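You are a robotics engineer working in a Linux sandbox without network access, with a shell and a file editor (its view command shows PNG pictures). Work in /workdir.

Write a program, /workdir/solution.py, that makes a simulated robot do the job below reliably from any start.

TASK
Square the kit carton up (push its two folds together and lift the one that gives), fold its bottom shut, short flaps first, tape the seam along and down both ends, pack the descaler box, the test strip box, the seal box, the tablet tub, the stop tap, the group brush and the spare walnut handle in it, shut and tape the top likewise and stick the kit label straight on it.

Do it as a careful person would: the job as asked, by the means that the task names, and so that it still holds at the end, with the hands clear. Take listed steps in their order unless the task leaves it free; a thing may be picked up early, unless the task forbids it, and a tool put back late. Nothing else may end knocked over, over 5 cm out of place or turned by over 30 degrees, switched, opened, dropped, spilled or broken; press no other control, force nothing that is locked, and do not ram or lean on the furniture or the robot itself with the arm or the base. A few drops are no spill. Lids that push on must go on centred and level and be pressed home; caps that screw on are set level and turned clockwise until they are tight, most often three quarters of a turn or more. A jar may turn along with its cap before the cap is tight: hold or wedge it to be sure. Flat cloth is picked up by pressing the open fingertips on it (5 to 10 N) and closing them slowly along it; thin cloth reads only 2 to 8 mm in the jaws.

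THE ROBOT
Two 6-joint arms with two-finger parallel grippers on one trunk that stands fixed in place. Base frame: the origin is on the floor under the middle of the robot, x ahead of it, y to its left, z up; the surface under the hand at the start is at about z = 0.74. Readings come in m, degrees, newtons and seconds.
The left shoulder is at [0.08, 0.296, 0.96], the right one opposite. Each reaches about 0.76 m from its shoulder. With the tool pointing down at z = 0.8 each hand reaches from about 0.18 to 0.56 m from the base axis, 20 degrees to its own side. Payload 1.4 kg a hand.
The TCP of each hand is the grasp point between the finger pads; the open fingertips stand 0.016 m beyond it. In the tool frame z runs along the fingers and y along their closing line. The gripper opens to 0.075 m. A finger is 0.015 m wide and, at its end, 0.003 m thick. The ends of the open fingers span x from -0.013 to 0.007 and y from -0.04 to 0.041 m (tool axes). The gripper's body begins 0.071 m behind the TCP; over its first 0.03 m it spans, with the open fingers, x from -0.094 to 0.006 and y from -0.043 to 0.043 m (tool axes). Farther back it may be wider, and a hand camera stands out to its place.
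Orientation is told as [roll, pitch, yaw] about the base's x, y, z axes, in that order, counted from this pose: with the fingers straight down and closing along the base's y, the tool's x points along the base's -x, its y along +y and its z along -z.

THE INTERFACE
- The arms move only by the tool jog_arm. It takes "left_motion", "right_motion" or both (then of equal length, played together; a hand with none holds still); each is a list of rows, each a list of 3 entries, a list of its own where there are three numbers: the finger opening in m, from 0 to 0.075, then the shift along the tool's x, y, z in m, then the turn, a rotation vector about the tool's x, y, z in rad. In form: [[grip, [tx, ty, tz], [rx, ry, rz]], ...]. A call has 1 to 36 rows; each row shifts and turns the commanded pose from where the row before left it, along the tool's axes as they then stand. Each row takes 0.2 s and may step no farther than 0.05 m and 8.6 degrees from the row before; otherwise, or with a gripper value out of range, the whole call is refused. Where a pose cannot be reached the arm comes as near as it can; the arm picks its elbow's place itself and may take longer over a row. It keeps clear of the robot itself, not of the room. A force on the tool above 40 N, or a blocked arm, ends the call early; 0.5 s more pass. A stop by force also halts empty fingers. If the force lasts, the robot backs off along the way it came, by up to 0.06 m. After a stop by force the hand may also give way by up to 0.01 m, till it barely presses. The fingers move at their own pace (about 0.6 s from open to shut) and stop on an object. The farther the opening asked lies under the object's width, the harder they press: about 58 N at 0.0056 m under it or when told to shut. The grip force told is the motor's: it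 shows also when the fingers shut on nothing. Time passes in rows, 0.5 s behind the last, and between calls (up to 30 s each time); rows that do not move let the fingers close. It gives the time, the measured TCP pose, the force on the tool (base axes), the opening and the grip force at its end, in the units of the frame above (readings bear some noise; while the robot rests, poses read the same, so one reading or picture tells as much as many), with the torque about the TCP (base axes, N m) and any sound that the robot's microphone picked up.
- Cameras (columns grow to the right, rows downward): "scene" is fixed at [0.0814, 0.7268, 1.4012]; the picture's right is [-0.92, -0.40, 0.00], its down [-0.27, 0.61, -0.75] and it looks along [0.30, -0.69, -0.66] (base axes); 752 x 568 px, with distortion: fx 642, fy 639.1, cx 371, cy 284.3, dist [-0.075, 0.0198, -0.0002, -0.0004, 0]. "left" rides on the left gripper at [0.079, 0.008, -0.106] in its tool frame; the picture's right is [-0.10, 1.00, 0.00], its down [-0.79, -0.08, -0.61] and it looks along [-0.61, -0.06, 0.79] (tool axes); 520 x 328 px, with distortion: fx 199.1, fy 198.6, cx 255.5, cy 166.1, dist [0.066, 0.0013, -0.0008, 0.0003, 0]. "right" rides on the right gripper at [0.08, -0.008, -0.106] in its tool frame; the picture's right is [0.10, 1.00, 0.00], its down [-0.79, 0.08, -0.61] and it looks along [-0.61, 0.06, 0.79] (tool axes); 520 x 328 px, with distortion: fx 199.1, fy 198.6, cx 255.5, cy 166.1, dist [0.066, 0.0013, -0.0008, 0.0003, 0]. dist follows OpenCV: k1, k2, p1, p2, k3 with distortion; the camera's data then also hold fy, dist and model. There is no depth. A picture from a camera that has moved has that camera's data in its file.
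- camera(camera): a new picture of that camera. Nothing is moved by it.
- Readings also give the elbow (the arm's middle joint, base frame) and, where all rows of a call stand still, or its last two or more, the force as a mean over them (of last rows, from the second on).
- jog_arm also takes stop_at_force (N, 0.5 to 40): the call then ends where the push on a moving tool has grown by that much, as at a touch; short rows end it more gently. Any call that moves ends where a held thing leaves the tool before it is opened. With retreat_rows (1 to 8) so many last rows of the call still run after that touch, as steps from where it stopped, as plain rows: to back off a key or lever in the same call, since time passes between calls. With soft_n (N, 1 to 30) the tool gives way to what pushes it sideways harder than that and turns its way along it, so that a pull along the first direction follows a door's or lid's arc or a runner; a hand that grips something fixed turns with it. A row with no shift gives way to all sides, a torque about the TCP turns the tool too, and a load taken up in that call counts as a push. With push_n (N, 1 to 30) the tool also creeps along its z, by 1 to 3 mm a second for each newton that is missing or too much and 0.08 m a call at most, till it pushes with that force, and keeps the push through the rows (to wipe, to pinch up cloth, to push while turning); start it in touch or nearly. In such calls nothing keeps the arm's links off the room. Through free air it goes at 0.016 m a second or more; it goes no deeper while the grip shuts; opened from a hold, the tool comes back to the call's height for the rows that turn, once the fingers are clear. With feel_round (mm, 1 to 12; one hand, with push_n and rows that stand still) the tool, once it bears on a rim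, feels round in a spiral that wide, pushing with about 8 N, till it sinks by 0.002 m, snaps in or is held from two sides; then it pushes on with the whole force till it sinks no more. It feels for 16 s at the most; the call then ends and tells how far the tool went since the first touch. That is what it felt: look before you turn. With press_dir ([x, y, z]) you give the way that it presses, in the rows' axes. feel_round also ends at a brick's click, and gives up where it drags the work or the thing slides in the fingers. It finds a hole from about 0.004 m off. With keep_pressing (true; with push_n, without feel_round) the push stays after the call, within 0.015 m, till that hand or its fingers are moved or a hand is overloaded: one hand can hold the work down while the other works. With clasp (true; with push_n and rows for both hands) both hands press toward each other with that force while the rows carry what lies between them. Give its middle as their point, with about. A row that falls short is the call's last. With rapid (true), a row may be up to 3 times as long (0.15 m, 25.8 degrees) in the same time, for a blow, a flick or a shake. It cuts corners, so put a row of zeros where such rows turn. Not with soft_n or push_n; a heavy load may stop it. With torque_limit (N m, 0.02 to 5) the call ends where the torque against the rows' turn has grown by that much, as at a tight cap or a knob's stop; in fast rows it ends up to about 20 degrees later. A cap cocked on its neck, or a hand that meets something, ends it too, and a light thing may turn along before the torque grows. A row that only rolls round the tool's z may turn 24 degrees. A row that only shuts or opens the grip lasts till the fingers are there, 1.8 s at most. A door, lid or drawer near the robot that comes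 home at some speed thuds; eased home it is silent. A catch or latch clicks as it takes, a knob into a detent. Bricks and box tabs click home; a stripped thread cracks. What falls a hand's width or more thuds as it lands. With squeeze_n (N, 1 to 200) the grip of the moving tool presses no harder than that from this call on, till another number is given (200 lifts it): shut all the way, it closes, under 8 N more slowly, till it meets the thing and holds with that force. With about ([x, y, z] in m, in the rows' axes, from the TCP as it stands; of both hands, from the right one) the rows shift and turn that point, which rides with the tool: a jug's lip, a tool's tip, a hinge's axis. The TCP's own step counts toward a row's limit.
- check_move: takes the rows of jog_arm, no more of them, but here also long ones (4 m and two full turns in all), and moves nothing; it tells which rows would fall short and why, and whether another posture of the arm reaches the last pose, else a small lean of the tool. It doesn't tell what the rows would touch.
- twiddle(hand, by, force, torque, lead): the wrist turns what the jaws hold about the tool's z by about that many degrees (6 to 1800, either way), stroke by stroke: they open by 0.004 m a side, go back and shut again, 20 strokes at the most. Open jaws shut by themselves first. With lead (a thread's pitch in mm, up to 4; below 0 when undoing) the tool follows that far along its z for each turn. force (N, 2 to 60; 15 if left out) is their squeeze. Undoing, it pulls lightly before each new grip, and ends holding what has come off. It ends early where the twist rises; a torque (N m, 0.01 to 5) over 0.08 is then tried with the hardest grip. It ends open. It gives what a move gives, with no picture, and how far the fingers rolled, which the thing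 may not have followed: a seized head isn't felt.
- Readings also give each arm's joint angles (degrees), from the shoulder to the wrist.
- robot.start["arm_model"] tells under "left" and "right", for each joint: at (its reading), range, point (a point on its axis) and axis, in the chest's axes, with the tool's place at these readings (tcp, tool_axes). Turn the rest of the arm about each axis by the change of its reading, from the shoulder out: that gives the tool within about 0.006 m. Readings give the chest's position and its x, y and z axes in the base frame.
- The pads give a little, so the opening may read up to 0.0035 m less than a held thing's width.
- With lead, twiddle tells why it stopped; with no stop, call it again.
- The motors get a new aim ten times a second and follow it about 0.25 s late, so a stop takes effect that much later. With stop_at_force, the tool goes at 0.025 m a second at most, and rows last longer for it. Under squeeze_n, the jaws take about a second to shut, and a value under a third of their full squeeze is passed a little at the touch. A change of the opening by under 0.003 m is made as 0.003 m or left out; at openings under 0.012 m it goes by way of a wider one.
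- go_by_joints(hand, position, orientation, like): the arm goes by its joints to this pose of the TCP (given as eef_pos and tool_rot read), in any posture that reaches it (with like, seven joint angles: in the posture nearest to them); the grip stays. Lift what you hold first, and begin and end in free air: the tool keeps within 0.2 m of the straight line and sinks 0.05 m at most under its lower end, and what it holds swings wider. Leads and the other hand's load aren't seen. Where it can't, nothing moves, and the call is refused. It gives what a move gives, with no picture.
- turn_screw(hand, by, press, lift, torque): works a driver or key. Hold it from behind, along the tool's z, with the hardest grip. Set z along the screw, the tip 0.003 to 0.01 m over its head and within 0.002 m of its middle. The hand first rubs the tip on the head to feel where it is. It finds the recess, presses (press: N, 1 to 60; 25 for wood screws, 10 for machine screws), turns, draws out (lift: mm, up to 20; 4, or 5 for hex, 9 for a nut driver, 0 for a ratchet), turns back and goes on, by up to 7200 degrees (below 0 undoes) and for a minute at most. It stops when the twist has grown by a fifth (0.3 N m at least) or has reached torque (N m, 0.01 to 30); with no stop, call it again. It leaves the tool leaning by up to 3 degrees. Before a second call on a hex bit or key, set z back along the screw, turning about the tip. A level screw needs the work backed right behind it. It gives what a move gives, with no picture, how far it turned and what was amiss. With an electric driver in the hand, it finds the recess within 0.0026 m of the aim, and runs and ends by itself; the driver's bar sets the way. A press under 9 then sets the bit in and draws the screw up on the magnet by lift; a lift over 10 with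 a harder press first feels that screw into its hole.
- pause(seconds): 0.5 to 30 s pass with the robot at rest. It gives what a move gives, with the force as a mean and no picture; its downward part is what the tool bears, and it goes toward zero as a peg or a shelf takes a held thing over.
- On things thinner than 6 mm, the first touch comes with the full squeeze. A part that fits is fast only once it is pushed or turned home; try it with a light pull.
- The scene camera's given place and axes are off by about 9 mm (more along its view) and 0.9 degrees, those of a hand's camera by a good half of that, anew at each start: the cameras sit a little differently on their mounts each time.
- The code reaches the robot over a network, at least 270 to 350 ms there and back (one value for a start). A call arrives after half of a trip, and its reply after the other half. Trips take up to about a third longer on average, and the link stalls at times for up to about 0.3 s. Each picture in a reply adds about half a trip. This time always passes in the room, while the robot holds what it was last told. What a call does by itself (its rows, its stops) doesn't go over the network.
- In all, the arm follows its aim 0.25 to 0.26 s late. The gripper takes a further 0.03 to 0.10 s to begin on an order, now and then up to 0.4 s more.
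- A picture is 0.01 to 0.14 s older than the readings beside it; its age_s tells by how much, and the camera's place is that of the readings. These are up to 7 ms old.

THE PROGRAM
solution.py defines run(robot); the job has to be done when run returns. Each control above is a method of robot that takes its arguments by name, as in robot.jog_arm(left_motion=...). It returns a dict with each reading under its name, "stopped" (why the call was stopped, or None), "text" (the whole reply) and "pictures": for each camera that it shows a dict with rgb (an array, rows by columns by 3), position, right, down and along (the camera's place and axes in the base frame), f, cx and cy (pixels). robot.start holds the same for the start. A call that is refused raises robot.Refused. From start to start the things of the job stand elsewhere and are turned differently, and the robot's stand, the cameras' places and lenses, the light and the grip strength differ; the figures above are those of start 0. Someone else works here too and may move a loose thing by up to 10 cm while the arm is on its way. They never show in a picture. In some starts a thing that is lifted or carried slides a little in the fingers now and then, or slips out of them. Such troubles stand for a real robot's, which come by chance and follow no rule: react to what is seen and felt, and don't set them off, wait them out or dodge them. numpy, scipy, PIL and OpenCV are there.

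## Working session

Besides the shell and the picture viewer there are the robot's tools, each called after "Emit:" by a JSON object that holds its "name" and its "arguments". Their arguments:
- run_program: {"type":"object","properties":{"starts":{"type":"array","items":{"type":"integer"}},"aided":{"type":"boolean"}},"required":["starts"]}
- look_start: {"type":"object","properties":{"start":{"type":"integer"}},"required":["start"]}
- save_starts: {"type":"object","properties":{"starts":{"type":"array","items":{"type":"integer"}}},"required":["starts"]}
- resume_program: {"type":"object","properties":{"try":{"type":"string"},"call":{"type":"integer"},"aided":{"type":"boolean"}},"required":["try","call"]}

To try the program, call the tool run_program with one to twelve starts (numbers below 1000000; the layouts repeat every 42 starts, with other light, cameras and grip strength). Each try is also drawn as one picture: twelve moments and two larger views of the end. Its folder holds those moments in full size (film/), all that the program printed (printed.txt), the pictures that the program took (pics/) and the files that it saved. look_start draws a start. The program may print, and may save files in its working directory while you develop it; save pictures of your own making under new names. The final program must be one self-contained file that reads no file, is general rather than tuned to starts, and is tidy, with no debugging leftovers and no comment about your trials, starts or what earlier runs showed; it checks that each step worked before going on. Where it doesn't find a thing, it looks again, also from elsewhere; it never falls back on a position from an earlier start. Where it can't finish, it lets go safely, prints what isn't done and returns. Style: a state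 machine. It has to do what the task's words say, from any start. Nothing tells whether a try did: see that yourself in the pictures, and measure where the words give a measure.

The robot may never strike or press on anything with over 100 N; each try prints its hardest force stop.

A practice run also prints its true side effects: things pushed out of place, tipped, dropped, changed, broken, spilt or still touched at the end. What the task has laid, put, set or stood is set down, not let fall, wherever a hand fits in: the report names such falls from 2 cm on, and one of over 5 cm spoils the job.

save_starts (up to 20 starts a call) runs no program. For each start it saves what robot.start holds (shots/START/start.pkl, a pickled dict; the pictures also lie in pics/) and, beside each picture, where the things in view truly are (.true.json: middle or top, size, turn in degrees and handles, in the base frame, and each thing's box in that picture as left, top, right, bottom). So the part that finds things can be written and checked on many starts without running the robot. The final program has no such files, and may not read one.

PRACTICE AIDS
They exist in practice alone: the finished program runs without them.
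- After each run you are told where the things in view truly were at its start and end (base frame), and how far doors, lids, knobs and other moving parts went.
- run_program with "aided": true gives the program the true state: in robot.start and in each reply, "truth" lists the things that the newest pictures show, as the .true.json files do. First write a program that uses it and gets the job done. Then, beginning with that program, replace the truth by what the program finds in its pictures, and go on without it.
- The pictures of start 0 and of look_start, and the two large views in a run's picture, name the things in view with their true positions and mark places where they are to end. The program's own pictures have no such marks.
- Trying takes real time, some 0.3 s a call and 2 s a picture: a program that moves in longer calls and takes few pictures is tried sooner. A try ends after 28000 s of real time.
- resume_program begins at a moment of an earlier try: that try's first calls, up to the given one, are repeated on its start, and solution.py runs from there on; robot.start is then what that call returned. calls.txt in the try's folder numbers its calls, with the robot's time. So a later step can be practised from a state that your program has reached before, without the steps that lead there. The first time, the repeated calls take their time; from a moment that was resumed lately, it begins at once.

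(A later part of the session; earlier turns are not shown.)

```bash
cd /workdir && cat src/camera.py src/survey.py
```

```text
# ---------------------------------------------------------------- cameras and their calibration

HAND_CAMERA = vec(0.08, 0, -0.106)
FINGER_HULL = ((0.017, (-0.013, 0.008), (-0.001, 0.005)), (-0.03, (-0.04, 0.012), (-0.001, 0.02)),
               (-0.075, (-0.09, 0.012), (-0.012, 0.028)))


class Picture:
    """A picture with the lens's distortion taken out. Its camera's place and axes are those told
    until a calibration sets them."""

    def __init__(self, shot, hand=None):
        self.focus, self.centre = vec(shot["f"], shot.get("fy", shot["f"])), vec(shot["cx"], shot["cy"])
        K = np.array([[self.focus[0], 0, self.centre[0]], [0, self.focus[1], self.centre[1]], [0, 0, 1]])
        rgb = np.asarray(shot["rgb"], np.uint8)
        maps = cv2.initUndistortRectifyMap(K, vec(*shot.get("dist", [0] * 5)), None, K, rgb.shape[1::-1], cv2.CV_32FC1)
        self.rgb = cv2.remap(rgb, *maps, cv2.INTER_CUBIC, borderMode=cv2.BORDER_REPLICATE)
        self.hidden = 1 - cv2.remap(np.ones(rgb.shape[:2], np.uint8), *maps, cv2.INTER_NEAREST)
        self.place = vec(*shot["position"])
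        self.axes = Rot.from_matrix(np.column_stack([shot["right"], shot["down"], shot["along"]])).as_matrix()
        self.name, self.mount = "scene", (self.place, self.axes)
        self.labels = None
        if hand is not None:
            p, R = hand.reading.p, hand.reading.R
            self.name, self.q = hand.name, hand.q - GIVE * hand.torque
            self.mount = R.T @ (self.place - p), R.T @ self.axes
            self.hidden[int(0.72 * len(rgb)):] = 1
            for side in (-1, 1):
                finger = [[x, side * (hand.gap / 2 + y), z] for z, xs, ys in FINGER_HULL for x in xs for y in ys]
                outline = cv2.convexHull(self.project(p + np.array(finger) @ R.T)[0].astype(np.int32))
                cv2.fillConvexPoly(self.hidden, outline, 1)
                cv2.polylines(self.hidden, [outline], True, 1, 14)

    def project(self, points):
        """Pixels and depths of points."""
        local = (points - self.place) @ self.axes
        return local[..., :2] / np.maximum(local[..., 2:], 0.01) * self.focus + self.centre, local[..., 2]

    def hide(self, middles, radii):
        """Marks what these balls may cover."""
        pixels, depths = self.project(middles)
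        for pixel, depth, radius, distance in zip(pixels, depths, radii, norm(middles - self.place)):
            if depth > 0.3 * distance:
                size = 1.25 * radius * self.focus[0] * distance / depth ** 2
                cv2.circle(self.hidden, pixel.astype(int).tolist(), int(size) + 2, 1, -1)

    def sample(self, image, points):
        """An image of this picture's size at a grid of points; 0 outside of it."""
        pixels, depths = self.project(points)
        pixels[depths < 0.03] = -9
        return cv2.remap(image, pixels.astype(np.float32), None, cv2.INTER_LINEAR)

    def features(self):
        """Rays to the picture's features, in the camera's axes, and their looks."""
        grey = cv2.cvtColor(self.rgb, cv2.COLOR_RGB2GRAY)
        points, looks = cv2.SIFT_create(1200, contrastThreshold=0.015).detectAndCompute(grey, 1 - self.hidden)
        if len(points) < 2:
            return np.zeros((2, 3)), np.zeros((2, 128), np.float32)
        flat = (np.array([point.pt for point in points]) - 0.25 - self.centre) / self.focus
        return unit(np.c_[flat, np.ones(len(flat))]), np.sqrt(looks / looks.sum(1)[:, None])


def match_features(pictures):
    """For the features that two pictures share: both pictures' numbers and both rays."""
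    features = [picture.features() for picture in pictures]
    found = []
    for a, (rays_a, looks_a) in enumerate(features):
        for b, (rays_b, looks_b) in enumerate(features[:a]):
            if norm(pictures[a].place - pictures[b].place) < 0.03:
                continue
            likeness = looks_a @ looks_b.T
            i, j = np.arange(len(likeness)), likeness.argmax(1)
            best, mutual = likeness[i, j], likeness.argmax(0)[j] == i
            likeness[i, j] = -1
            good = mutual & (1 - best < 0.64 * (1 - likeness.max(1))) & (norm(rays_a - rays_b[j]) > 0.015)
            if good.sum() >= 6:
                found.append((np.full(good.sum(), a), np.full(good.sum(), b), rays_a[good], rays_b[j[good]]))
    if not found:
        raise Trouble("the pictures have nothing in common")
    return [np.concatenate(part) for part in zip(*found)]


def epipolar_system(places, axes, matches, scale):
    """Normal equations for shifting and turning each camera so that matched rays meet, and by what they miss."""
    A, B, rays_a, rays_b = matches
    a, b = np.einsum("nij,nj->ni", axes[A], rays_a), np.einsum("nij,nj->ni", axes[B], rays_b)
    length = norm(places[B] - places[A], keepdims=True)
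    t = (places[B] - places[A]) / length
    ab, ta, tb = np.cross(a, b), np.cross(t, a), np.cross(t, b)
    size = np.sqrt((ta ** 2 + tb ** 2).sum(1, keepdims=True) + 0.01)
    miss = (t * ab).sum(1, keepdims=True)
    by_shift = (ab - t * miss) / length
    slopes = np.hstack([-by_shift, np.cross(tb, a), by_shift, np.cross(b, ta)]) / size
    miss = (miss / size)[:, 0]
    weight = 0.3 / (1 + (miss / scale) ** 2) / scale
    columns = np.hstack([A[:, None] * 6 + np.arange(6), B[:, None] * 6 + np.arange(6)])
    J = sparse.csr_matrix(((slopes * weight[:, None]).ravel(), columns.ravel(), np.arange(len(miss) + 1) * 12),
                          shape=(len(miss), 6 * len(places)))
    return (J.T @ J).toarray(), J.T @ (weight * miss), miss


class Calibration:
    """How far cameras and arms are from where they are read, in mm and degrees: each camera's shift and turn
    on its mount, then for each arm its joints' offsets and the TCP's error in a middle posture."""
    SPREAD = np.r_[4, 4, 9, [0.6] * 3, ([3, 3, 6] + [0.4] * 3 + [0.3] * 3 + [3] * 3 + [1.5] * 3) * 2]
    PLACE = {"scene": 0, "left": 6, "right": 21}

    POSTURE = vec(0, 20, 85, 75, 90, 0)

    def __init__(self):
        self.errors = np.zeros(len(self.SPREAD))

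    def arm(self, name, errors=None):
        own = (self.errors if errors is None else errors)[self.PLACE[name] + 6:][:9]
        q = self.POSTURE
        return TrueArm(name, own[:6], own[6:] / 1000 + Arm(name).forward(q).p - TrueArm(name, own[:6]).forward(q).p)

    def cameras(self, pictures, errors):
        places, axes = (np.array(part) for part in zip(*(picture.mount for picture in pictures)))
        for name, k in self.PLACE.items():
            own = [i for i, picture in enumerate(pictures) if picture.name == name]
            places[own] += axes[own] @ errors[k:k + 3] / 1000
            axes[own] = axes[own] @ Rot.from_rotvec(errors[k + 3:k + 6], degrees=True).as_matrix()
            if own and name != "scene":
                p, R = self.arm(name, errors).chain(np.array([pictures[i].q for i in own]))[:2]
                places[own], axes[own] = p + np.einsum("nij,nj->ni", R, places[own]), R @ axes[own]
        return places, axes

    def apply(self, pictures):
        for picture, place, axes in zip(pictures, *self.cameras(pictures, self.errors)):
            picture.place, picture.axes = place, axes

    def fit(self, pictures):
        """Finds the errors from what the pictures share; returns how many matches agree with them."""
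        matches = match_features(pictures)
        for scale in np.geomspace(0.08, 0.003, 24):
            places, axes = self.cameras(pictures, self.errors)
            H, g, miss = epipolar_system(places, axes, matches, scale)
            moved = (self.cameras(pictures, self.errors + step) for step in np.eye(len(self.errors)) * 0.01)
            J = np.array([np.c_[p - places, rotvec(R @ axes.transpose(0, 2, 1))].ravel() / 0.01 for p, R in moved])
            self.errors -= np.linalg.solve(J @ H @ J.T + np.diag(self.SPREAD ** -2), J @ g + self.errors / self.SPREAD ** 2)
        self.apply(pictures)
        return (np.abs(miss) < 0.005).sum()


def view_of(target, distance, azimuth, elevation, roll=0.0, dip=14.0):
    """The pose in which a hand's camera looks this way at the target, with the fingers pointing `dip` under it."""
    way = cos(elevation) * heading(azimuth) - sin(elevation) * Z
    R = turn(way, roll) @ tool_axes(way, -sin(elevation) * heading(azimuth) - cos(elevation) * Z) @ turn(Y, dip)
    return Pose(target - distance * way - R @ HAND_CAMERA, R)


def in_view(pose, points):
    """The share of these points that a hand's camera shows from this pose."""
    down, right, depth = (((points - pose.p) @ pose.R - HAND_CAMERA) @ turn(Y, -37.6)).T * [[-1], [1], [1]]
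    return np.mean((-0.7 * depth < down) & (down < 0.1 * depth) & (np.abs(right) < 1.1 * depth))


# ---------------------------------------------------------------- looking

def parked(hand):
    return Pose(vec(0.27, 0.42 * hand.arm.side, 0.99), DOWN)


class Watcher(Rig):
    """The robot with what it has seen of the table."""

    def __init__(self, robot):
        super().__init__(robot)
        self.calibration = Calibration()
        self.table_tones, self.edges, self.carton = {}, None, None
        self.items = kit_items()
        self.gun, self.label, self.leaflet = tools()

    def standing_about(self, without=()):
        return [thing for thing in (self.gun, self.label, self.leaflet, *self.items)
                if thing.at is not None and thing not in without]

    def obstacles(self, without=()):
        if self.carton is None:
            return [block(vec(0.6, 0), 0, (0.9, 1.6, 0.1)), block(vec(0.82, 0), 0, (0.4, 1.0, 0.32))]
        blocks = [thing.block() for thing in self.standing_about(without)]
        if "opening" in without:
            return blocks + self.carton.panels()[::3] + self.carton.panels()[1::3]
        return blocks + [self.carton.block()] * ("carton" not in without)

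    def on_the_table(self, points, inside=0.0):
        return ((points[..., :2] > self.edges[0] + inside) & (points[..., :2] < self.edges[1] - inside)).all(-1)

    def picture(self, hand=None):
        name = hand.name if hand else "scene"
        picture = Picture(self.take({**self.reply, "heard": None, **self.robot.camera(camera=name)})["pictures"][name], hand)
        self.calibration.apply([picture])
        for other in self.hands.values():
            if other is not hand:
                middles, radii = other.balls()
                picture.hide(middles[0], radii)
        if name in self.table_tones:
            classify(picture, self.table_tones[name])
        return picture

    def park(self, *hands):
        for hand in hands:
            self.swing(hand, parked(hand))

    def tour(self, hand, poses):
        """Pictures from these poses, taken in a short order."""
        pictures, poses = [], list(poses)
        while poses:
            pose = poses.pop(int(np.argmin([joint_distance(hand.q, hand.arm.solve(pose)) for pose in poses])))
            self.swing(hand, pose)
            self.pause(0.5)
            pictures.append(self.picture(hand))
        return pictures

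    def overview(self, hand):
        """Poses from which a hand's camera shows its half of the table."""
        s = hand.arm.side
        return [view_of(on_table((x, s * y)), 0.36, s * azimuth, elevation) for x, y, azimuth, elevation in
                ((0.28, 0.0, -40, 72), (0.48, 0.0, -30, 65), (0.6, 0.22, -10, 60), (0.3, 0.3, 0, 76), (0.45, 0.45, 20, 68))]

    def calibrate(self):
        """Looks at the room from many postures and learns from it where cameras and hands truly are."""
        self.park(self.left, self.right)
        pictures = [self.picture()]
        chance = np.random.default_rng(int(self.reply["time_s"] // 60) + 1)
        for hand in self.hands.values():
            poses = self.overview(hand)
            while len(poses) < 16:
                target = chance.uniform((0.45, -0.25, TABLE), (0.85, 0.25, 0.95))
                way = target - chance.uniform((0.15, -0.15, 0.92), (0.55, 0.5, 1.25)) * [1, hand.arm.side, 1]
                pose = view_of(target, norm(way), bearing(way), np.degrees(np.arcsin(-way[2] / norm(way))), chance.uniform(-100, 100))
                if hand.arm.reach(pose) > 8 and self.room(hand, hand.arm.inverse(pose))[0] > 0.04:
                    poses.append(pose)
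            pictures += self.tour(hand, poses)
            self.park(hand)
        if self.calibration.fit(pictures) < 1000:
            raise Trouble("the cameras could not be calibrated")
        for hand in self.hands.values():
            hand.arm = self.calibration.arm(hand.name)
            hand.aim = hand.arm.forward(hand.wanted)
        for name in Calibration.PLACE:
            self.table_tones[name] = table_tone([picture for picture in pictures if picture.name == name])
        for picture in pictures:
            classify(picture, self.table_tones[picture.name])
        self.edges = table_edges(pictures)
        return pictures

    def spot(self, thing, pictures, near=vec(0.5, 0), within=0.6):
        """Whether the pictures show a thing round this place. If so, it is known to be there."""
        big = [other.block() for other in self.standing_about([thing]) if other not in self.items]

        def allowed(points):
            return np.all([self.on_the_table(points, -0.02)] + [distance_to(points, obstacle) > 0 for obstacle in big], 0)
        return thing.find(pictures, near, within, allowed)

    def seek(self, *things, pictures=()):
        """Finds things wherever they are, if need be in new pictures from all round."""
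        missing = [thing for thing in things if not (pictures and self.spot(thing, pictures))]
        pictures = []
        for hand in self.hands.values():
            if missing and not len(hand.held):
                poses = [pose + (self.clear_height() - min(pose.tip[2], self.clear_height())) * Z for pose in self.overview(hand)]
                pictures += self.tour(hand, [pose for pose in poses if self.ease({hand: [pose]}) > 0.005])
                self.park(hand)
                missing = [thing for thing in missing if not (pictures and self.spot(thing, pictures))]
        if missing:
            raise Trouble("not found: " + ", ".join(thing.name for thing in missing))

    def clear_height(self):
        return TABLE + 0.05 + (self.carton.block()[2][2] if self.carton else 0.1)

    def take_view(self, hand, points, farthest=0.4, aside=0.12):
        """Takes a hand, so far to its own side of them, to where its camera shows these points."""
        s, middle = hand.arm.side, (points.min(0) + points.max(0)) / 2
        poses = {choice: view_of(middle + s * choice[0] * Y, farthest - choice[1], -s * choice[2], choice[3], dip=choice[4])
                 for choice in product((0.0, 0.12), (0, 0.05, 0.1), range(-45, 91, 15), (38, 50, 62, 74), (14, 24))}
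        choices = [choice for choice, pose in poses.items() if s * (pose.p - middle)[1] > aside]
        choice, _ = self.easiest(choices, lambda choice: {hand: [poses[choice]]}, gap=OPEN, cost=lambda choice:
                                 0.05 * (1 - in_view(poses[choice], points)) + choice[1] / 20 + abs(choice[3] - 62) / 4000)
        self.swing(hand, poses[choice].opened(OPEN))

    def look_for(self, hand, thing):
        """Looks for a thing round the place where it was, and then everywhere."""
        self.take_view(hand, thing.block()[0] + CORNERS * vec(0.1, 0.1, 0), 0.34, aside=-1.0)
        self.pause(0.5)
        if not self.spot(thing, [self.picture(hand), self.picture()], thing.at, 0.13):
            self.seek(thing)

    def see_carton(self, *expected, **free):
        """Looks at the carton from both sides and takes it to be the expected one that fits best."""
        expected = expected or (self.carton,)
        self.carton = expected[0]
        pictures, hands = [], [hand for hand in self.hands.values() if not hand.holds]
        for farthest in (0.4, 0.5):
            for hand in hands:
                self.take_view(hand, np.vstack(self.carton.parts()), farthest)
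            self.pause(0.5)
            pictures += [self.picture(hand) for hand in (*hands, None)]
            carton, agreement = max((guess.fitted(pictures, **free) for guess in expected), key=lambda fit: fit[1])
            for _ in range(3):
                before = carton
                carton, agreement = carton.fitted(pictures, **free)
                if norm(carton.at - before.at) < 0.005:
                    break
            if agreement > 0.8:
                self.carton = carton
                return pictures
        raise Trouble("the carton does not look as it should")
```

```bash
cd /workdir && cat src/things.py
```

```text
# ---------------------------------------------------------------- finding things in pictures

# Tones of the materials as log red/green, log blue/green and log green, less those of the table.
TONES = {"table": [(0, 0, 0), (-0.02, -0.01, -0.6), (0.1, 0.03, 0.1)],
         "green": [(-0.3, -0.26, -0.3), (-0.5, -0.36, -0.9), (-0.15, -0.17, -0.2)],
         "blue": [(-0.1, 0.62, -0.5), (-0.12, 0.48, -0.9)],
         "yellow": [(0.5, -0.95, 0), (0.5, -0.85, -0.7)],
         "orange": [(0.95, -0.53, -0.4), (0.97, -0.55, -1.1)],
         "cardboard": [(0.56, -0.22, -0.3), (0.54, -0.25, -1.1)],
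         "brass": [(0.48, -0.52, -0.5), (0.25, -0.55, -0.7)],
         "tape": [(0.73, -0.5, -0.45)],
         "red": [(1.3, 0.02, -0.8)],
         "walnut": [(0.88, -0.16, -1.0)],
         "black": [(0.3, 0.1, -1.2), (0.25, 0.05, -2.0)],
         "white": [(0.35, 0.12, 0.35), (0.34, 0.05, 0.05)],
         "grey": [(0.33, 0.05, -0.45)]}
MATERIALS = list(TONES) + ["hidden"]
TONE_WEIGHTS = np.float32([1, 1, 0.3])


def tones(picture):
    logs = np.log(cv2.GaussianBlur(picture.rgb.astype(np.float32), (0, 0), 0.7) + 8)
    return np.dstack([logs[..., 0] - logs[..., 1], logs[..., 2] - logs[..., 1], logs[..., 1]])


def grid(xs, ys, height=0.0):
    return np.stack(np.broadcast_arrays(xs[:, None], ys[None], TABLE + height), -1)


def table_tone(pictures):
    """The table's tone in the pictures of one camera."""
    points = grid(np.arange(0.3, 0.62, 0.01), np.arange(-0.5, 0.5, 0.01))
    seen = np.vstack([picture.sample(tones(picture), points)[picture.sample(1 - picture.hidden, points) > 0]
                      for picture in pictures])
    green = seen[(seen[:, 0] - 0.5 * seen[:, 1] < -0.05) & (seen[:, 1] < 0.1) & (seen[:, 2] > 3.8)]
    return np.median(green, 0) if len(green) > 50 else vec(-0.34, -0.15, 5.05)


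def classify(picture, table):
    """Gives each pixel the number of its material."""
    own = (tones(picture) - np.float32(table)) * TONE_WEIGHTS
    known = np.float32(sum(TONES.values(), [])) * TONE_WEIGHTS
    numbers = np.repeat(np.arange(len(TONES)), [len(some) for some in TONES.values()])
    picture.labels = np.uint8(numbers[(own @ known.T - (known ** 2).sum(1) / 2).argmax(-1)])
    picture.labels[picture.hidden > 0] = MATERIALS.index("hidden")


def showing(picture, *materials):
    return np.isin(picture.labels, [MATERIALS.index(name) for name in materials])


def evidence(picture, materials, others=-0.3):
    """How much each pixel speaks for a thing of these materials. Print on it and its blurred rim count as its own,
    and so does what shows through the carton's opening."""
    own = cv2.morphologyEx(np.uint8(showing(picture, *materials)), cv2.MORPH_CLOSE, np.ones((5, 5), np.uint8))
    if "cardboard" in materials:
        _, patches, sizes, _ = cv2.connectedComponentsWithStats(1 - (own | picture.hidden))
        own |= (patches > 0) & (sizes[patches, cv2.CC_STAT_AREA] < 0.02 * own.size) & ~showing(picture, "table", "white")
    rim = (cv2.dilate(own, np.ones((3, 3), np.uint8)) > 0) & (others > -0.5)
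    worth = np.select([picture.hidden > 0, own > 0, showing(picture, "table"), rim], [0, 1, -1, 1], others)
    return cv2.GaussianBlur(np.float32(worth), (0, 0), 1.0)


def slab(x0, x1, half, z0, z1):
    return np.array([[x, y, z] for x in (x0, x1) for y in (-half, half) for z in (z0, z1)])


def disc(x, y, radius, z0, z1):
    return np.array([vec(x, y, z) + radius * heading(a) for a in range(0, 360, 20) for z in (z0, z1)])


class Window:
    """The part of a picture round some convex parts, enlarged, with what each pixel is worth."""

    def __init__(self, picture, parts, worth):
        self.picture = picture
        pixels, depths = picture.project(np.vstack(parts))
        margin = 0.03 * picture.focus[0] / max(depths.min(), 0.05)
        self.corner = np.maximum(pixels.min(0) - margin, 0)
        extent = np.maximum(np.minimum(pixels.max(0) + margin, picture.rgb.shape[1::-1]) - self.corner, 1)
        self.zoom = np.clip(300 / extent.max(), 1, 4)
        cut = lambda image: cv2.warpAffine(image, self.zoom * np.c_[np.eye(2), -self.corner], (extent * self.zoom).astype(int))
        self.shown = cut(np.float32(picture.hidden == 0)) * (depths.min() > 0.03)
        self.seen = float(np.vdot(self.cover(parts), self.shown))
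        whole = cv2.contourArea(cv2.convexHull(np.float32(pixels))) * self.zoom ** 2
        self.share = min(1.0, self.seen / max(min(whole, sum(map(cv2.contourArea, self.outlines(parts))) / 256), 1))
        self.worth = cut(worth(picture)) if self.seen > 100 else None

    def outlines(self, parts):
        return [cv2.convexHull(np.clip((self.picture.project(part)[0] - self.corner) * self.zoom * 16, -1e5, 1e5).astype(np.int32))
                for part in parts]

    def cover(self, parts):
        mask = np.zeros(self.shown.shape, np.float32)
        for outline in self.outlines(parts):
            cv2.fillConvexPoly(mask, outline, 1, cv2.LINE_8, 4)
        return mask


def fit_outline(parts_of, values, steps, pictures, materials, others=-0.3):
    """Changes the values, in ever smaller steps, till the outline of parts_of(values) lies on the materials.
    Returns them with the agreement (1 at best) and with how many whole views of it there are."""
    values, steps = vec(*values), vec(*steps)
    windows = [Window(picture, parts_of(values), lambda picture: evidence(picture, materials, others)) for picture in pictures]
    windows = sorted((window for window in windows if window.worth is not None),
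                     key=lambda window: -window.seen * window.share / window.zoom ** 2)[:6]
    if not windows:
        return values, 0.0, 0.0

    def score(values):
        parts = parts_of(values)
        return sum(float(np.vdot(window.cover(parts), window.worth)) / window.zoom ** 2 for window in windows)

    best = score(values)
    for size in (1, 0.5, 0.25, 0.12):
        for _ in range(8):
            before = best
            for step in np.diag(steps * size)[steps > 0]:
                for sign in (1, -1):
                    other = score(values + sign * step)
                    if other > best:
                        best, values = other, values + sign * step
                        break
            if best == before:
                break
    seen = [float(np.vdot(window.cover(parts_of(values)), window.shown)) for window in windows]
    return (values, best / sum(max(now, window.seen) / window.zoom ** 2 for now, window in zip(seen, windows)),
            sum(window.share for window in windows))


@dataclass(eq=False)
class Thing:
    """A rigid thing, known by the outline of its convex parts in their materials. Its axes stand on the table.
    It is gripped across its y, at `hold` (x and the fingertips' height), where it is `width` wide."""
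    name: str
    materials: list
    parts: list
    size: tuple
    others: float = -0.3
    yaws: range = range(0, 360, 15)
    offset: np.ndarray = 0.0
    leaning: float = 0.0
    hold: tuple = (0.0, 0.005)
    width: float = 0.0
    squeeze: float = 10.0
    weight: float = 0.4
    balls: np.ndarray = None
    at: np.ndarray = None
    yaw: float = 0.0
    misses: int = 0

    def placed(self, values):
        return [on_table(values) + part @ turn(Z, values[2]).T for part in self.parts]

    def block(self):
        middle, axes, half = block(self.at + turn(Z, self.yaw) @ (self.offset + np.zeros(3)), self.yaw, self.size)
        return middle, axes @ turn(X, -self.leaning), half

    def guesses(self, pictures, near, within, allowed):
        """The likeliest places and turns: where the parts' tops show their materials, with something else round them."""
        cell = 0.004 if self.size[0] < 0.2 else 0.008
        half = int(np.abs(np.vstack(self.parts)[:, :2]).max() * 1.42 / cell) + 5
        xs, ys = (np.arange(-within - half * cell, within + half * cell, cell) + middle for middle in near[:2])
        images = [evidence(picture, self.materials, -1.0) for picture in pictures]
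        maps = []
        for part in self.parts:
            points = grid(xs, ys, np.median(part[:, 2]) if self.size[2] < 0.1 else 0.0)
            views = np.array([picture.sample(image, points) * (unit(picture.place - points)[..., 2] > 0.5)
                              for picture, image in zip(pictures, images)])
            maps.append(np.float32(views.sum(0) / (np.abs(views).sum(0) + 0.3)))
        found, barred = [], ~allowed(grid(xs[half:-half], ys[half:-half]))
        for yaw in self.yaws:
            feet = np.zeros((len(self.parts), 2 * half + 1, 2 * half + 1), np.uint8)
            for foot, part in zip(feet, self.parts):
                outline = ((part @ turn(Z, yaw).T)[:, 1::-1] / cell + half) * 16
                cv2.fillConvexPoly(foot, cv2.convexHull(outline.astype(np.int32)), 1, cv2.LINE_8, 4)
            ring = cv2.dilate(feet.max(0), np.ones((9, 9), np.uint8)) - cv2.dilate(feet.max(0), np.ones((3, 3), np.uint8))
            match = sum(cv2.matchTemplate(seen, np.float32(foot / feet.sum() - ring / ring.sum() / len(maps)), cv2.TM_CCORR)
                        for seen, foot in zip(maps, feet))
            match[barred] = -9
            i, j = np.unravel_index(match.argmax(), match.shape)
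            found.append((match[i, j], xs[i + half], ys[j + half], yaw))
        found.sort(reverse=True)
        return [found[0][1:]] + [guess[1:] for guess in found if abs(wrap(guess[3] - found[0][3])) > 60][:1]

    def fit(self, pictures, guess):
        steps = (0.004, 0.004, min(6.0, 0.5 / self.size[0]) * (len(self.yaws) > 1))
        return fit_outline(self.placed, guess, steps, pictures, self.materials, self.others)

    def find(self, pictures, near, within, allowed):
        """Looks for the thing round a place; tells whether it was seen."""
        fits = [self.fit(pictures, guess) for guess in self.guesses(pictures, near, within, allowed)]
        values, self.agreement, views = max(fits, key=lambda fit: fit[1] * min(fit[2], 1))
        if self.agreement < 0.33 or views < 0.6 or not allowed(on_table(values)):
            return False
        self.at, self.yaw = on_table(values), wrap(values[2])
        return True

    def confirm(self, picture):
        """Whether a close picture shows the thing about where it is known to be; if so, the place is made exact."""
        values, self.agreement, views = self.fit([picture], vec(*self.at[:2], self.yaw))
        if self.agreement < 0.45 or views < 0.2 or norm(on_table(values) - self.at) > 0.012 or abs(values[2] - self.yaw) > 12:
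            return False
        self.at, self.yaw = on_table(values), values[2]
        return True


def box_thing(name, material, length, width, height):
    return Thing(name, [material], [slab(-length / 2, length / 2, width / 2, 0, height)], (length, width, height),
                 others=-0.1, yaws=range(0, 180, 15), hold=(0.0, height - 0.018), width=width, squeeze=8.0)


def kit_items():
    return [box_thing("descaler box", "green", 0.095, 0.048, 0.034),
            box_thing("test strip box", "orange", 0.075, 0.034, 0.022),
            box_thing("seal box", "yellow", 0.06, 0.05, 0.026),
            Thing("tablet tub", ["blue"], [disc(0, 0, 0.026, 0.03, 0.039)], (0.052, 0.052, 0.039),
                  others=-0.6, yaws=range(1), hold=(0.0, 0.018), width=0.052),
            Thing("stop tap", ["brass", "red"], [slab(-0.026, 0.026, 0.0105, 0, 0.021), slab(-0.019, 0.019, 0.005, 0.03, 0.036)],
                  (0.052, 0.024, 0.036), others=0.0, yaws=range(0, 180, 15), width=0.022, squeeze=20.0, weight=1.0),
            Thing("group brush", ["black"], [slab(-0.0635, 0.04, 0.006, 0.001, 0.012), slab(0.04, 0.0635, 0.009, 0, 0.026)],
                  (0.127, 0.022, 0.03), others=0.6, hold=(0.01, 0.003), width=0.013, squeeze=20.0),
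            Thing("spare walnut handle", ["walnut"], [slab(-0.0575, 0.01, 0.013, 0.002, 0.026), slab(0.01, 0.042, 0.009, 0.005, 0.023),
                                                      slab(0.042, 0.0575, 0.004, 0.01, 0.018)],
                  (0.115, 0.032, 0.028), others=0.6, hold=(-0.008, 0.005), width=0.03, squeeze=20.0)]


def tools():
    facing = range(-135, -44, 9)
    leaflet = np.vstack([slab(-0.21, 0.21, 0.096, 0, 0), slab(-0.21, 0.21, 0, 0.265, 0.265) + 0.07 * Y])
    gun_balls = np.array([[x, 0, 0.029, 0.018] for x in (-0.05, -0.02, 0.01, 0.04)]
                         + [[x, y, 0.029, 0.032] for x, y in ((0.075, 0.005), (0.19, -0.018), (0.228, -0.024))]
                         + [[0.135 + 0.03 * cos(a), 0.027 + 0.03 * sin(a), 0.029, 0.032] for a in range(0, 360, 60)])
    return [Thing("tape gun", ["blue"], [slab(-0.06, 0.06, 0.011, 0.014, 0.044), disc(0.135, 0.027, 0.037, 0.05, 0.055)],
                  (0.307, 0.125, 0.058), others=-0.6, offset=vec(0.094, 0.018, 0),
                  hold=(0.025, 0.008), width=0.022, squeeze=200.0, weight=4.0, balls=gun_balls),
            Thing("label", ["white"], [slab(-0.038, 0.038, 0.057, 0.075, 0.075)], (0.12, 0.148, 0.075),
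                  others=-0.8, yaws=facing, offset=0.012 * Y),
            Thing("leaflet", ["white", "grey"], [leaflet], (0.42, 0.17, 0.36), others=0.0, yaws=facing, leaning=25.0)]


def table_edges(pictures):
    """The table's near right and far left corner."""
    xs, ys = np.arange(0.05, 0.9, 0.005), np.arange(-0.5, 0.9, 0.005)
    seen = sum(picture.sample(np.float32(showing(picture, "table")), grid(xs, ys)) for picture in pictures) > 1.5
    near, left = xs[np.argmax(seen.sum(1) > 30)], ys[::-1][np.argmax(seen.sum(0)[::-1] > 25)]
    return vec(near, left - 1.29), vec(near + 0.68, left)


# ---------------------------------------------------------------- the carton

LENGTH, WIDTH, FLAP, BOARD = 0.24, 0.17, 0.086, 0.004
LONG_HINGE, SHORT_HINGE = 0.051, 0.047      # from the walls' middle


@dataclass(frozen=True, eq=False)
class Carton:
    """The carton's pose and shape. Its long walls run along `yaw`, to the right, and meet the short ones at
    `skew` degrees. Lying, `at` is under the lowest wall's middle; standing, under the tube's middle.
    `folds` tells how far the near, right, far and left flap are folded at the end that is up, or lying, that
    faces the robot. `shut` tells whether the other end is closed."""
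    at: np.ndarray
    yaw: float
    skew: float = 2.0
    standing: bool = False
    folds: tuple = (0.0, 0.0, 0.0, 0.0)
    shut: bool = False

    @property
    def along(self):
        return heading(self.yaw)

    @property
    def across(self):
        return heading(self.yaw + 90)

    @property
    def middle(self):
        if self.standing:
            return self.at + (LONG_HINGE + (BOARD / 2 if self.shut else FLAP)) * Z
        return self.at + BOARD * Z + WIDTH / 2 * (cos(self.skew) * self.along + sin(self.skew) * Z)

    @property
    def top(self):
        return self.middle + (LONG_HINGE + BOARD / 2) * Z

    @property
    def values(self):
        return vec(*self.at[:2], self.yaw, self.skew)

    def changed(self, values):
        return replace(self, at=on_table(values), yaw=values[2], skew=float(np.clip(values[3], 1, 135)))

    def moved(self, x, y, yaw):
        return replace(self, at=on_table((x, y)), yaw=yaw)

    def towards(self, other, share):
        return self.changed(self.values + share * (other.values - self.values))

    def panels(self):
        """Walls and flaps, each as its middle, its axes and half its extent."""
        u, middle = self.along, self.middle
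        axis, normal = (Z, self.across) if self.standing else (-self.across, Z)
        e = cos(self.skew) * u + sin(self.skew) * normal
        panels = []
        for way, length, offset, hinge, fold in zip((u, e, -u, -e), (LENGTH, WIDTH) * 2,
                                                    (-WIDTH * e, LENGTH * u, WIDTH * e, -LENGTH * u),
                                                    (LONG_HINGE, SHORT_HINGE) * 2, self.folds):
            inward = np.cross(axis, way)
            wall = middle + offset / 2 - BOARD / 2 * inward
            panels.append((wall, np.column_stack([way, axis, inward]), vec(length / 2, hinge, BOARD / 2)))
            for end, angle in ((axis, fold), (-axis, 90.0 * self.shut)):
                flap = cos(angle) * end + sin(angle) * inward
                panels.append((wall + hinge * end + FLAP / 2 * flap, np.column_stack([way, flap, np.cross(way, flap)]),
                               vec(length / 2 - 0.002, FLAP / 2, BOARD / 2)))
        return panels

    def parts(self):
        return [middle + CORNERS * half @ axes.T for middle, axes, half in self.panels()]

    def block(self):
        local = (np.vstack(self.parts()) - self.at) @ turn(Z, self.yaw)
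        low, high = local.min(0), local.max(0)
        return block(self.at + turn(Z, self.yaw) @ (low + high) / 2, self.yaw, (*(high - low)[:2], high[2]))

    def fitted(self, pictures, free_skew=False):
        """The carton like this one that suits the pictures best, and how well."""
        values, agreement, views = fit_outline(lambda values: self.changed(values).parts(), self.values,
                                               (0.008, 0.008, 3.0, 6.0 * free_skew), pictures, ["cardboard", "tape"], others=-0.6)
        return self.changed(values), agreement * min(views, 1.0)


def flat_carton(pictures, allowed):
    """Searches the table for the flat carton."""
    sheet = Thing("carton", ["cardboard"], [slab(-0.12, 0.29, 0.135, 0, 0.01)], (0.41, 0.27, 0.01), yaws=range(-135, -44, 6))
    x, y, yaw = sheet.guesses(pictures, vec(0.4, 0), 0.25, allowed)[0]
    return Carton(on_table((x, y)), yaw).fitted(pictures)
```

```bash
cd /workdir && cat src/carry.py src/job.py
```

```text
# ---------------------------------------------------------------- carrying things

LEANS = (0, -15, 15, -28, 28, -36, 36, -43, 42, -50)


def hovering(pose, share=1.0):
    return pose.ahead(-0.04 * share) + 0.035 * share * Z


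@dataclass(frozen=True, eq=False)
class Grasp:
    """The tool's pose in a thing's axes, the opening to come with, and how far the shutting jaws turn the thing."""
    pose: Pose
    gap: float
    twist: float = 0.0

    def at(self, at, yaw):
        return Pose(at + turn(Z, yaw) @ self.pose.p, turn(Z, yaw) @ self.pose.R)


def grasp_of(thing, spin, lean=0.0, tilt=0.0, twist=0.0, slide=0.0):
    """Unspun, the camera is toward the thing's x. A lean points the fingers toward the camera's side, a tilt sideways."""
    R = turn(Z, spin) @ turn(Y, -lean) @ turn(X, tilt) @ tool_axes(-Z, X)
    gap = min((thing.width + 0.02 * abs(sin(twist))) / cos(twist) + 0.022, OPEN)
    lowest = 0.003 + max(0.007 * sin(-lean), 0.013 * sin(lean)) + gap / 2 * abs(sin(tilt))
    return Grasp(Pose(vec(thing.hold[0] + slide, 0, max(thing.hold[1], lowest) - FINGERTIP * R[2, 2]), R), gap, twist)


def spins(thing):
    return range(0, 360, 30 if len(thing.yaws) == 1 else 180)


def outline(thing, at, yaw):
    """Points all over the patch of table that a thing covers."""
    xs, ys = (np.linspace(-size / 2, size / 2, int(size / 0.015) + 2) for size in thing.size[:2])
    return at + (grid(xs, ys, -TABLE).reshape(-1, 3) + thing.offset) @ turn(Z, yaw).T


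def balls_of(thing, grasp):
    """Balls that cover a held thing, in the tool's axes."""
    balls = thing.balls
    if balls is None:
        radius = max(thing.size[2] / 2, 0.016)
        xs, ys = (np.linspace(-1, 1, int(size / 0.04) + 1) * max(size / 2 - 0.6 * radius, 0) * (size > 0.04) for size in thing.size[:2])
        balls = np.array([[x, y, thing.size[2] / 2, radius] for x in xs for y in ys])
    return np.c_[(balls[:, :3] - grasp.pose.p) @ grasp.pose.R, balls[:, 3]]


class Carrier(Watcher):
    """The robot as it picks things up and sets them down."""

    def grasp_ease(self, hand, thing, grasp, at, yaw):
        pose = grasp.at(at, yaw)
        return self.ease({hand: [pose, hovering(pose)]}, [thing], grasp.gap, floor=0.0, touch=0.008)

    def grasps(self, hand, thing, at, yaw, tilts=(0,), leans=LEANS, most=8):
        """Ways in which a hand can take a thing at this place, the plainest first."""
        twist = np.interp(thing.width, (0.013, 0.03, 0.05), (45, 33, 12)) * (len(thing.yaws) > 1)
        ways = product(spins(thing), leans, tilts, sorted({0, -twist, twist}))
        rated = []
        for way in sorted(ways, key=lambda way: abs(way[1]) + 2 * abs(way[2]) + 30 * (way[3] != 0)):
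            grasp = grasp_of(thing, *way)
            rated.append((min(self.grasp_ease(hand, thing, grasp, at, yaw + grasp.twist), 0.008), grasp))
            if sum(ease == 0.008 for ease, _ in rated) == most:
                break
        return [grasp for ease, grasp in sorted(rated, key=lambda pair: -pair[0])[:most] if ease > 0]

    def free_places(self, thing, xs, ys, yaws, keep_out):
        """Places on the table where a thing would lie clear of all others."""
        others = [other.block() for other in self.standing_about([thing])]
        for yaw in yaws:
            middles = grid(xs, ys).reshape(-1, 3)
            points = middles[:, None] + outline(thing, np.zeros(3), yaw)
            gap = np.min([distance_to(points, obstacle) - 0.022 for obstacle in others]
                         + [distance_to(points, obstacle) for obstacle in keep_out + STAND], (0, 2))
            yield from ((at, yaw) for at in middles[(gap > 0) & self.on_the_table(points, 0.012).all(-1)])

    def take_up(self, hand, thing, grasp):
        """Picks a thing up; returns False if it turns out to lie elsewhere or the grip fails."""
        at, yaw = thing.at, thing.yaw
        above = lambda share=1.0: hovering(grasp.at(thing.at, thing.yaw + grasp.twist), share).opened(grasp.gap)
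        self.make_way(hand)
        self.swing(hand, above())
        self.pause(0.5)
        if not thing.confirm(self.picture(hand)):
            self.look_for(hand, thing)
            thing.yaw = yaw + wrap(thing.yaw - yaw, thing.yaws.stop) * (len(thing.yaws) > 1)
            if norm(thing.at - at) > 0.012 or abs(thing.yaw - yaw) > 12:
                return False
            self.swing(hand, above())
        pose = above(0.0).opened(None)
        self.move(hand, above(0.6))
        self.settle(hand)
        self.move(hand, pose, step=0.012)
        gripped = lambda: abs(hand.gap - thing.width) < 0.008
        if norm(hand.pose.p - pose.p) < 0.008:
            self.set_grip(hand, 0.0, squeeze_n=thing.squeeze)
        if gripped():
            hand.load = thing.weight, (vec(*(thing.offset + np.zeros(3))[:2], thing.size[2] / 2) - grasp.pose.p) @ grasp.pose.R
            self.move(hand, pose, pose + 0.012 * Z, step=0.004)
        if not gripped():
            self.move(hand, pose, step=0.006)
            self.let_go(hand, grasp.gap)
            self.move(hand, hovering(pose))
            thing.misses += 1
            self.look_for(hand, thing)
            return False
        hand.holds, hand.held, thing.at = (thing, grasp), balls_of(thing, grasp), None
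        self.move(hand, hovering(pose, 0.6), step=0.012, carrying=True)
        return True

    def let_go(self, hand, gap):
        hand.holds, hand.held, hand.load = None, NO_BALLS, (0.0, np.zeros(3))
        self.play({hand: [hand.aim.slack(), hand.aim.slack().opened(gap)]})

    def set_down(self, hand, at, yaw):
        thing, grasp = hand.holds
        pose = grasp.at(at, yaw)
        self.swing(hand, hovering(pose, 0.6), carrying=True)
        self.settle(hand, within=0.003, carrying=True)
        self.move(hand, pose + 0.01 * Z, step=0.012, carrying=True)
        self.move(hand, pose, step=0.004)
        self.let_go(hand, min(thing.width + 0.016, OPEN))
        thing.at, thing.yaw = at, yaw
        self.move(hand, hovering(pose), step=0.02)

    def carry(self, hand, thing, places, ways, suits=lambda at, yaw: True):
        """Takes a thing, by one of the grasps that ways() gives, to the first of these places that the hand
        gets it to and that suits. Returns False if there is none."""
        for _ in range(5):
            grasps = ways()
            grasps = grasps[thing.misses % max(len(grasps), 1):]
            needs = [min(0.008, self.grasp_ease(hand, thing, grasp, thing.at, thing.yaw + grasp.twist) - 0.001) for grasp in grasps]
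            plans = ((grasp, at, yaw) for at, yaw in places for grasp, need in zip(grasps, needs)
                     if self.grasp_ease(hand, thing, grasp, at, yaw) > need)
            plan = next((plan for plan in plans if suits(*plan[1:])), None)
            if plan is None:
                return False
            if self.take_up(hand, thing, plan[0]):
                self.set_down(hand, *plan[1:])
                thing.misses = 0
                return True
        raise Trouble(f"the {thing.name} could not be picked up")

    def at_hand(self, thing, at, yaw, leans=(0, -15, 15, -28)):
        """Whether the left hand can take a thing from this place without leaning much."""
        return any(self.grasp_ease(self.left, thing, grasp_of(thing, spin, lean), at, yaw) > 0.012
                   for lean in leans for spin in spins(thing))

    def move_one(self, things, keep_out, *leans):
        """Takes one of these items to a handy place on the left, outside of these zones.
        The right hand passes on what lies far off."""
        xs, ys, yaws = np.arange(0.2, 0.68, 0.015), np.arange(-0.1, 0.58, 0.015), range(-180, 180, 30)
        shoulder = self.left.arm.base
        for tilts, thing, hand in product(((0,), (-10, 10), (-18, 18, -28, 28)), sorted(things, key=lambda thing: -thing.at[1]),
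                                          self.hands.values()):
            ways = lambda: self.grasps(hand, thing, thing.at, thing.yaw, tilts)
            if not ways():
                continue
            places = list(self.free_places(thing, xs, ys, yaws, keep_out if hand is self.left else [self.carton.block()]))
            if hand is self.left:
                places.sort(key=lambda place: max(norm((place[0] - shoulder)[:2]), 0.42) - 0.5 * place[0][1] + 0.3 * place[0][0])
            else:
                places = sorted((place for place in places if place[0][1] > thing.at[1] + 0.04),
                                key=lambda place: norm(place[0] - vec(0.4, 0.1, TABLE)))[:600]
            if self.carry(hand, thing, places, ways, lambda at, yaw: self.at_hand(thing, at, yaw, *leans)):
                return
        raise Trouble("no way to move the " + things[0].name)

    def put_aside(self, keep_out):
        """Takes away the items that lie in these zones or out of the left hand's reach."""
        for _ in range(3 * len(self.items)):
            amiss = [thing for thing in self.standing_about() if thing in self.items and
                     (min(distance_to(outline(thing, thing.at, thing.yaw), zone).min() for zone in keep_out) < -0.006
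                      or not (norm((thing.at - self.left.arm.base)[:2]) < 0.5 or self.at_hand(thing, thing.at, thing.yaw)))]
            if not amiss:
                return
            self.move_one(amiss, keep_out)
        raise Trouble("the table could not be cleared")

    def make_way(self, hand):
        """Parks the other arm, unless it is on its own side."""
        other = self.other(hand)
        if other.aim.p[1] * other.arm.side < 0.25:
            self.park(other)


# ---------------------------------------------------------------- the job, state by state

class Job(Packer):
    """Each state does a step, checks it and names the next state."""

    def survey(self):
        pictures = self.calibrate()
        carton, agreement = flat_carton(pictures, self.on_the_table)
        if agreement < 0.8:
            raise Trouble("the carton was not found")
        self.seek(self.leaflet, self.label, self.gun, *self.items, pictures=pictures)
        self.carton, self.gun_home = carton, (self.gun.at, self.gun.yaw)
        self.plan_bench()
        return self.clear

    def plan_bench(self):
        """Chooses where to square the carton, and marks the parts of the table that the work needs."""
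        def paths(flat):
            clasps = self.roll_plan(replace(flat, skew=90.0), 0.38)[0][:9:4]
            return {self.left: [pin_pose(flat, 0.005, 0), stop_pose(flat, 0.025)] + [clasp_pose(self.left, *at) for at in clasps],
                    self.right: [fork_pose(flat, skew, 0.01)[0] for skew in (2, 136)] + [clasp_pose(self.right, *at) for at in clasps]}
        places = [Carton(on_table(place), place[2]) for place in
                  product(np.arange(0.39, 0.47, 0.01), np.arange(-0.02, 0.15, 0.02), (-90, -96, -102))]
        fixed = [self.label.block(), self.leaflet.block()]
        places = [flat for flat in places if self.on_the_table(pin_pose(flat, 0.02, 0).tip)
                  and min(distance_to(rim(flat.block()), obstacle).min() for obstacle in fixed) > 0.012]
        self.bench, _ = self.easiest(places, paths, lambda flat: abs(flat.at[1]) / 8 + abs(flat.at[0] - 0.42) / 8 - (flat.yaw + 90) / 2000,
                                     without=["carton", self.gun, *self.items])
        if self.bench is None:
            raise Trouble("no room to square the carton")
        self.keep_out = [grown(self.carton.block(), 0.02), grown(self.bench.block(), 0.02), block(vec(0.39, 0), 0, (0.19, 0.82, 0.1)),
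                         block(self.bench.at - 0.01 * X, 0, (0.14, 0.68, 0.1)), block(vec(0.41, 0), 0, (0.36, 0.4, 0.1))]

    def clear(self):
        self.stow_gun()
        self.put_aside(self.keep_out)
        return self.place_flat

    def stow_gun(self):
        """Lays the tape gun out of the way, turned so that it can be taken up ready for use."""
        gun = self.gun
        ready = lambda at, yaw: self.grasp_ease(self.right, gun, gun_grasp(gun), at, yaw) > 0.02
        if ready(gun.at, gun.yaw) and min(distance_to(outline(gun, gun.at, gun.yaw), zone).min() for zone in self.keep_out) > -0.01:
            return
        places = sorted(self.free_places(gun, np.arange(0.24, 0.46, 0.02), np.arange(-0.68, -0.45, 0.02), range(20, 71, 10), self.keep_out),
                        key=lambda place: norm(place[0] - gun.at) + abs(place[1] - 40) / 300)
        if not self.carry(self.right, gun, places, lambda: self.plain_gun_grasps(gun.at, gun.yaw), ready):
            raise Trouble("no place for the tape gun")

    def plain_gun_grasps(self, at, yaw):
        grasps = [replace(grasp_of(self.gun, 180, lean), gap=0.06) for lean in (-15, -5, -25, 8, 13)]
        return [grasp for grasp in grasps if self.grasp_ease(self.right, self.gun, grasp, at, yaw) > 0.005]

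    def place_flat(self):
        self.see_carton(free_skew=True)
        if self.carton.skew < 15 and (norm(self.carton.at - self.bench.at) > 0.015 or abs(self.carton.yaw - self.bench.yaw) > 5):
            self.slide(self.bench)
            return self.place_flat
        return self.loosen if self.carton.skew < 15 else self.square

    def loosen(self):
        if not self.break_open():
            return self.place_flat
        self.see_carton(replace(self.carton, skew=10.0), free_skew=True)
        return self.square

    def square(self):
        self.push_square()
        self.see_carton(*(replace(self.carton, skew=skew) for skew in (92.0, 50.0, 8.0)), free_skew=True)
        return self.stand_up if self.carton.skew > 75 else self.place_flat

    def stand_up(self):
        self.roll()
        self.see_carton(free_skew=True)
        return self.fold_short_flaps

    def spots(self, azimuths):
        near = self.edges[0][0] + 0.105
        spots = [replace(self.carton.moved(x, y, azimuth - 180.0), skew=90.0)
                 for x, y, azimuth in product(np.arange(0.36, 0.48, 0.01), np.arange(-0.04, 0.05, 0.02), azimuths) if x > near]
        others = [thing.block() for thing in self.standing_about()]
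        return [spot for spot in spots if min(distance_to(rim(block(spot.at, spot.yaw, (0.25, 0.18, 0))), other).min() for other in others) > 0.015]

    def fold_short_flaps(self):
        def paths(carton):
            return self.each(lambda hand: [short_pinch(hand, carton, 0.04)] + [short_push(hand, carton, fold) for fold in (0, 90, 150)])
        self.steer(self.easiest(self.spots(range(105, 131, 5)), paths, lambda carton: -carton.yaw / 1000 - 0.05, without=["carton"])[0])
        self.see_carton(free_skew=not self.carton.shut)
        self.fold_short()
        self.see_carton(replace(self.carton, folds=(0.0, 88.0, 0.0, 88.0)))
        return self.fold_long_flaps

    def fold_long_flaps(self):
        def pinches(carton):
            return {self.left: [long_pinch(carton, side, fold, depth) for side in (1, -1) for fold, depth in ((0, -0.03), (50, 0.03), (27, -0.035))]}

        spots = self.spots(range(120, 151, 5))
        self.bend_long(-1, 48, self.easiest(spots, pinches, lambda carton: norm(carton.at - self.carton.at) / 10, without=["carton"])[0])
        self.see_carton()
        self.bend_long(1, 52, self.taping_spot(spots))
        self.see_carton()
        self.press_long()
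        self.see_carton(self.carton, replace(self.carton, folds=(10.0, 80.0, 10.0, 80.0)))
        return self.take_gun

    def take_gun(self):
        self.gun_rest = self.gun.at, self.gun.yaw
        return self.tape_seam if self.take_up(self.right, self.gun, gun_grasp(self.gun)) else self.take_gun

    def tape_seam(self):
        self.draw_tape()
        return self.lay_gun

    def lay_gun(self):
        self.park(self.left)
        self.set_down(self.right, *self.gun_rest)
        self.see_carton()
        return None if self.carton.shut else self.turn_over

    def turn_over(self):
        def paths(carton):
            return self.each(lambda hand: [clasp_pose(hand, *at) for at in self.roll_plan(carton, 0.38)[0][:13:4]])
        carton = self.carton
        if carton.standing and carton.shut:
            return self.pack
        if self.ease(paths(carton), ["carton"]) < 0.005:
            self.slide(self.easiest(self.spots([90]), paths, lambda spot: norm(spot.at - carton.at) / 10, without=["carton"])[0])
        else:
            self.roll()
        self.see_carton()
        return self.turn_over

    def pack(self):
        thing = next((thing for name in SLOTS for thing in self.standing_about() if thing.name == name), None)
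        if thing is None:
            return self.fold_short_flaps
        self.put_in(thing)
        return self.pack


def rim(obstacle):
    """Points round a block's foot."""
    middle, axes, half = obstacle
    line = np.linspace(-1, 1, 30)
    return middle + np.array([point for k in line for point in ((k, -1, 0), (k, 1, 0), (-1, k, 0), (1, k, 0))]) * half @ axes.T
```

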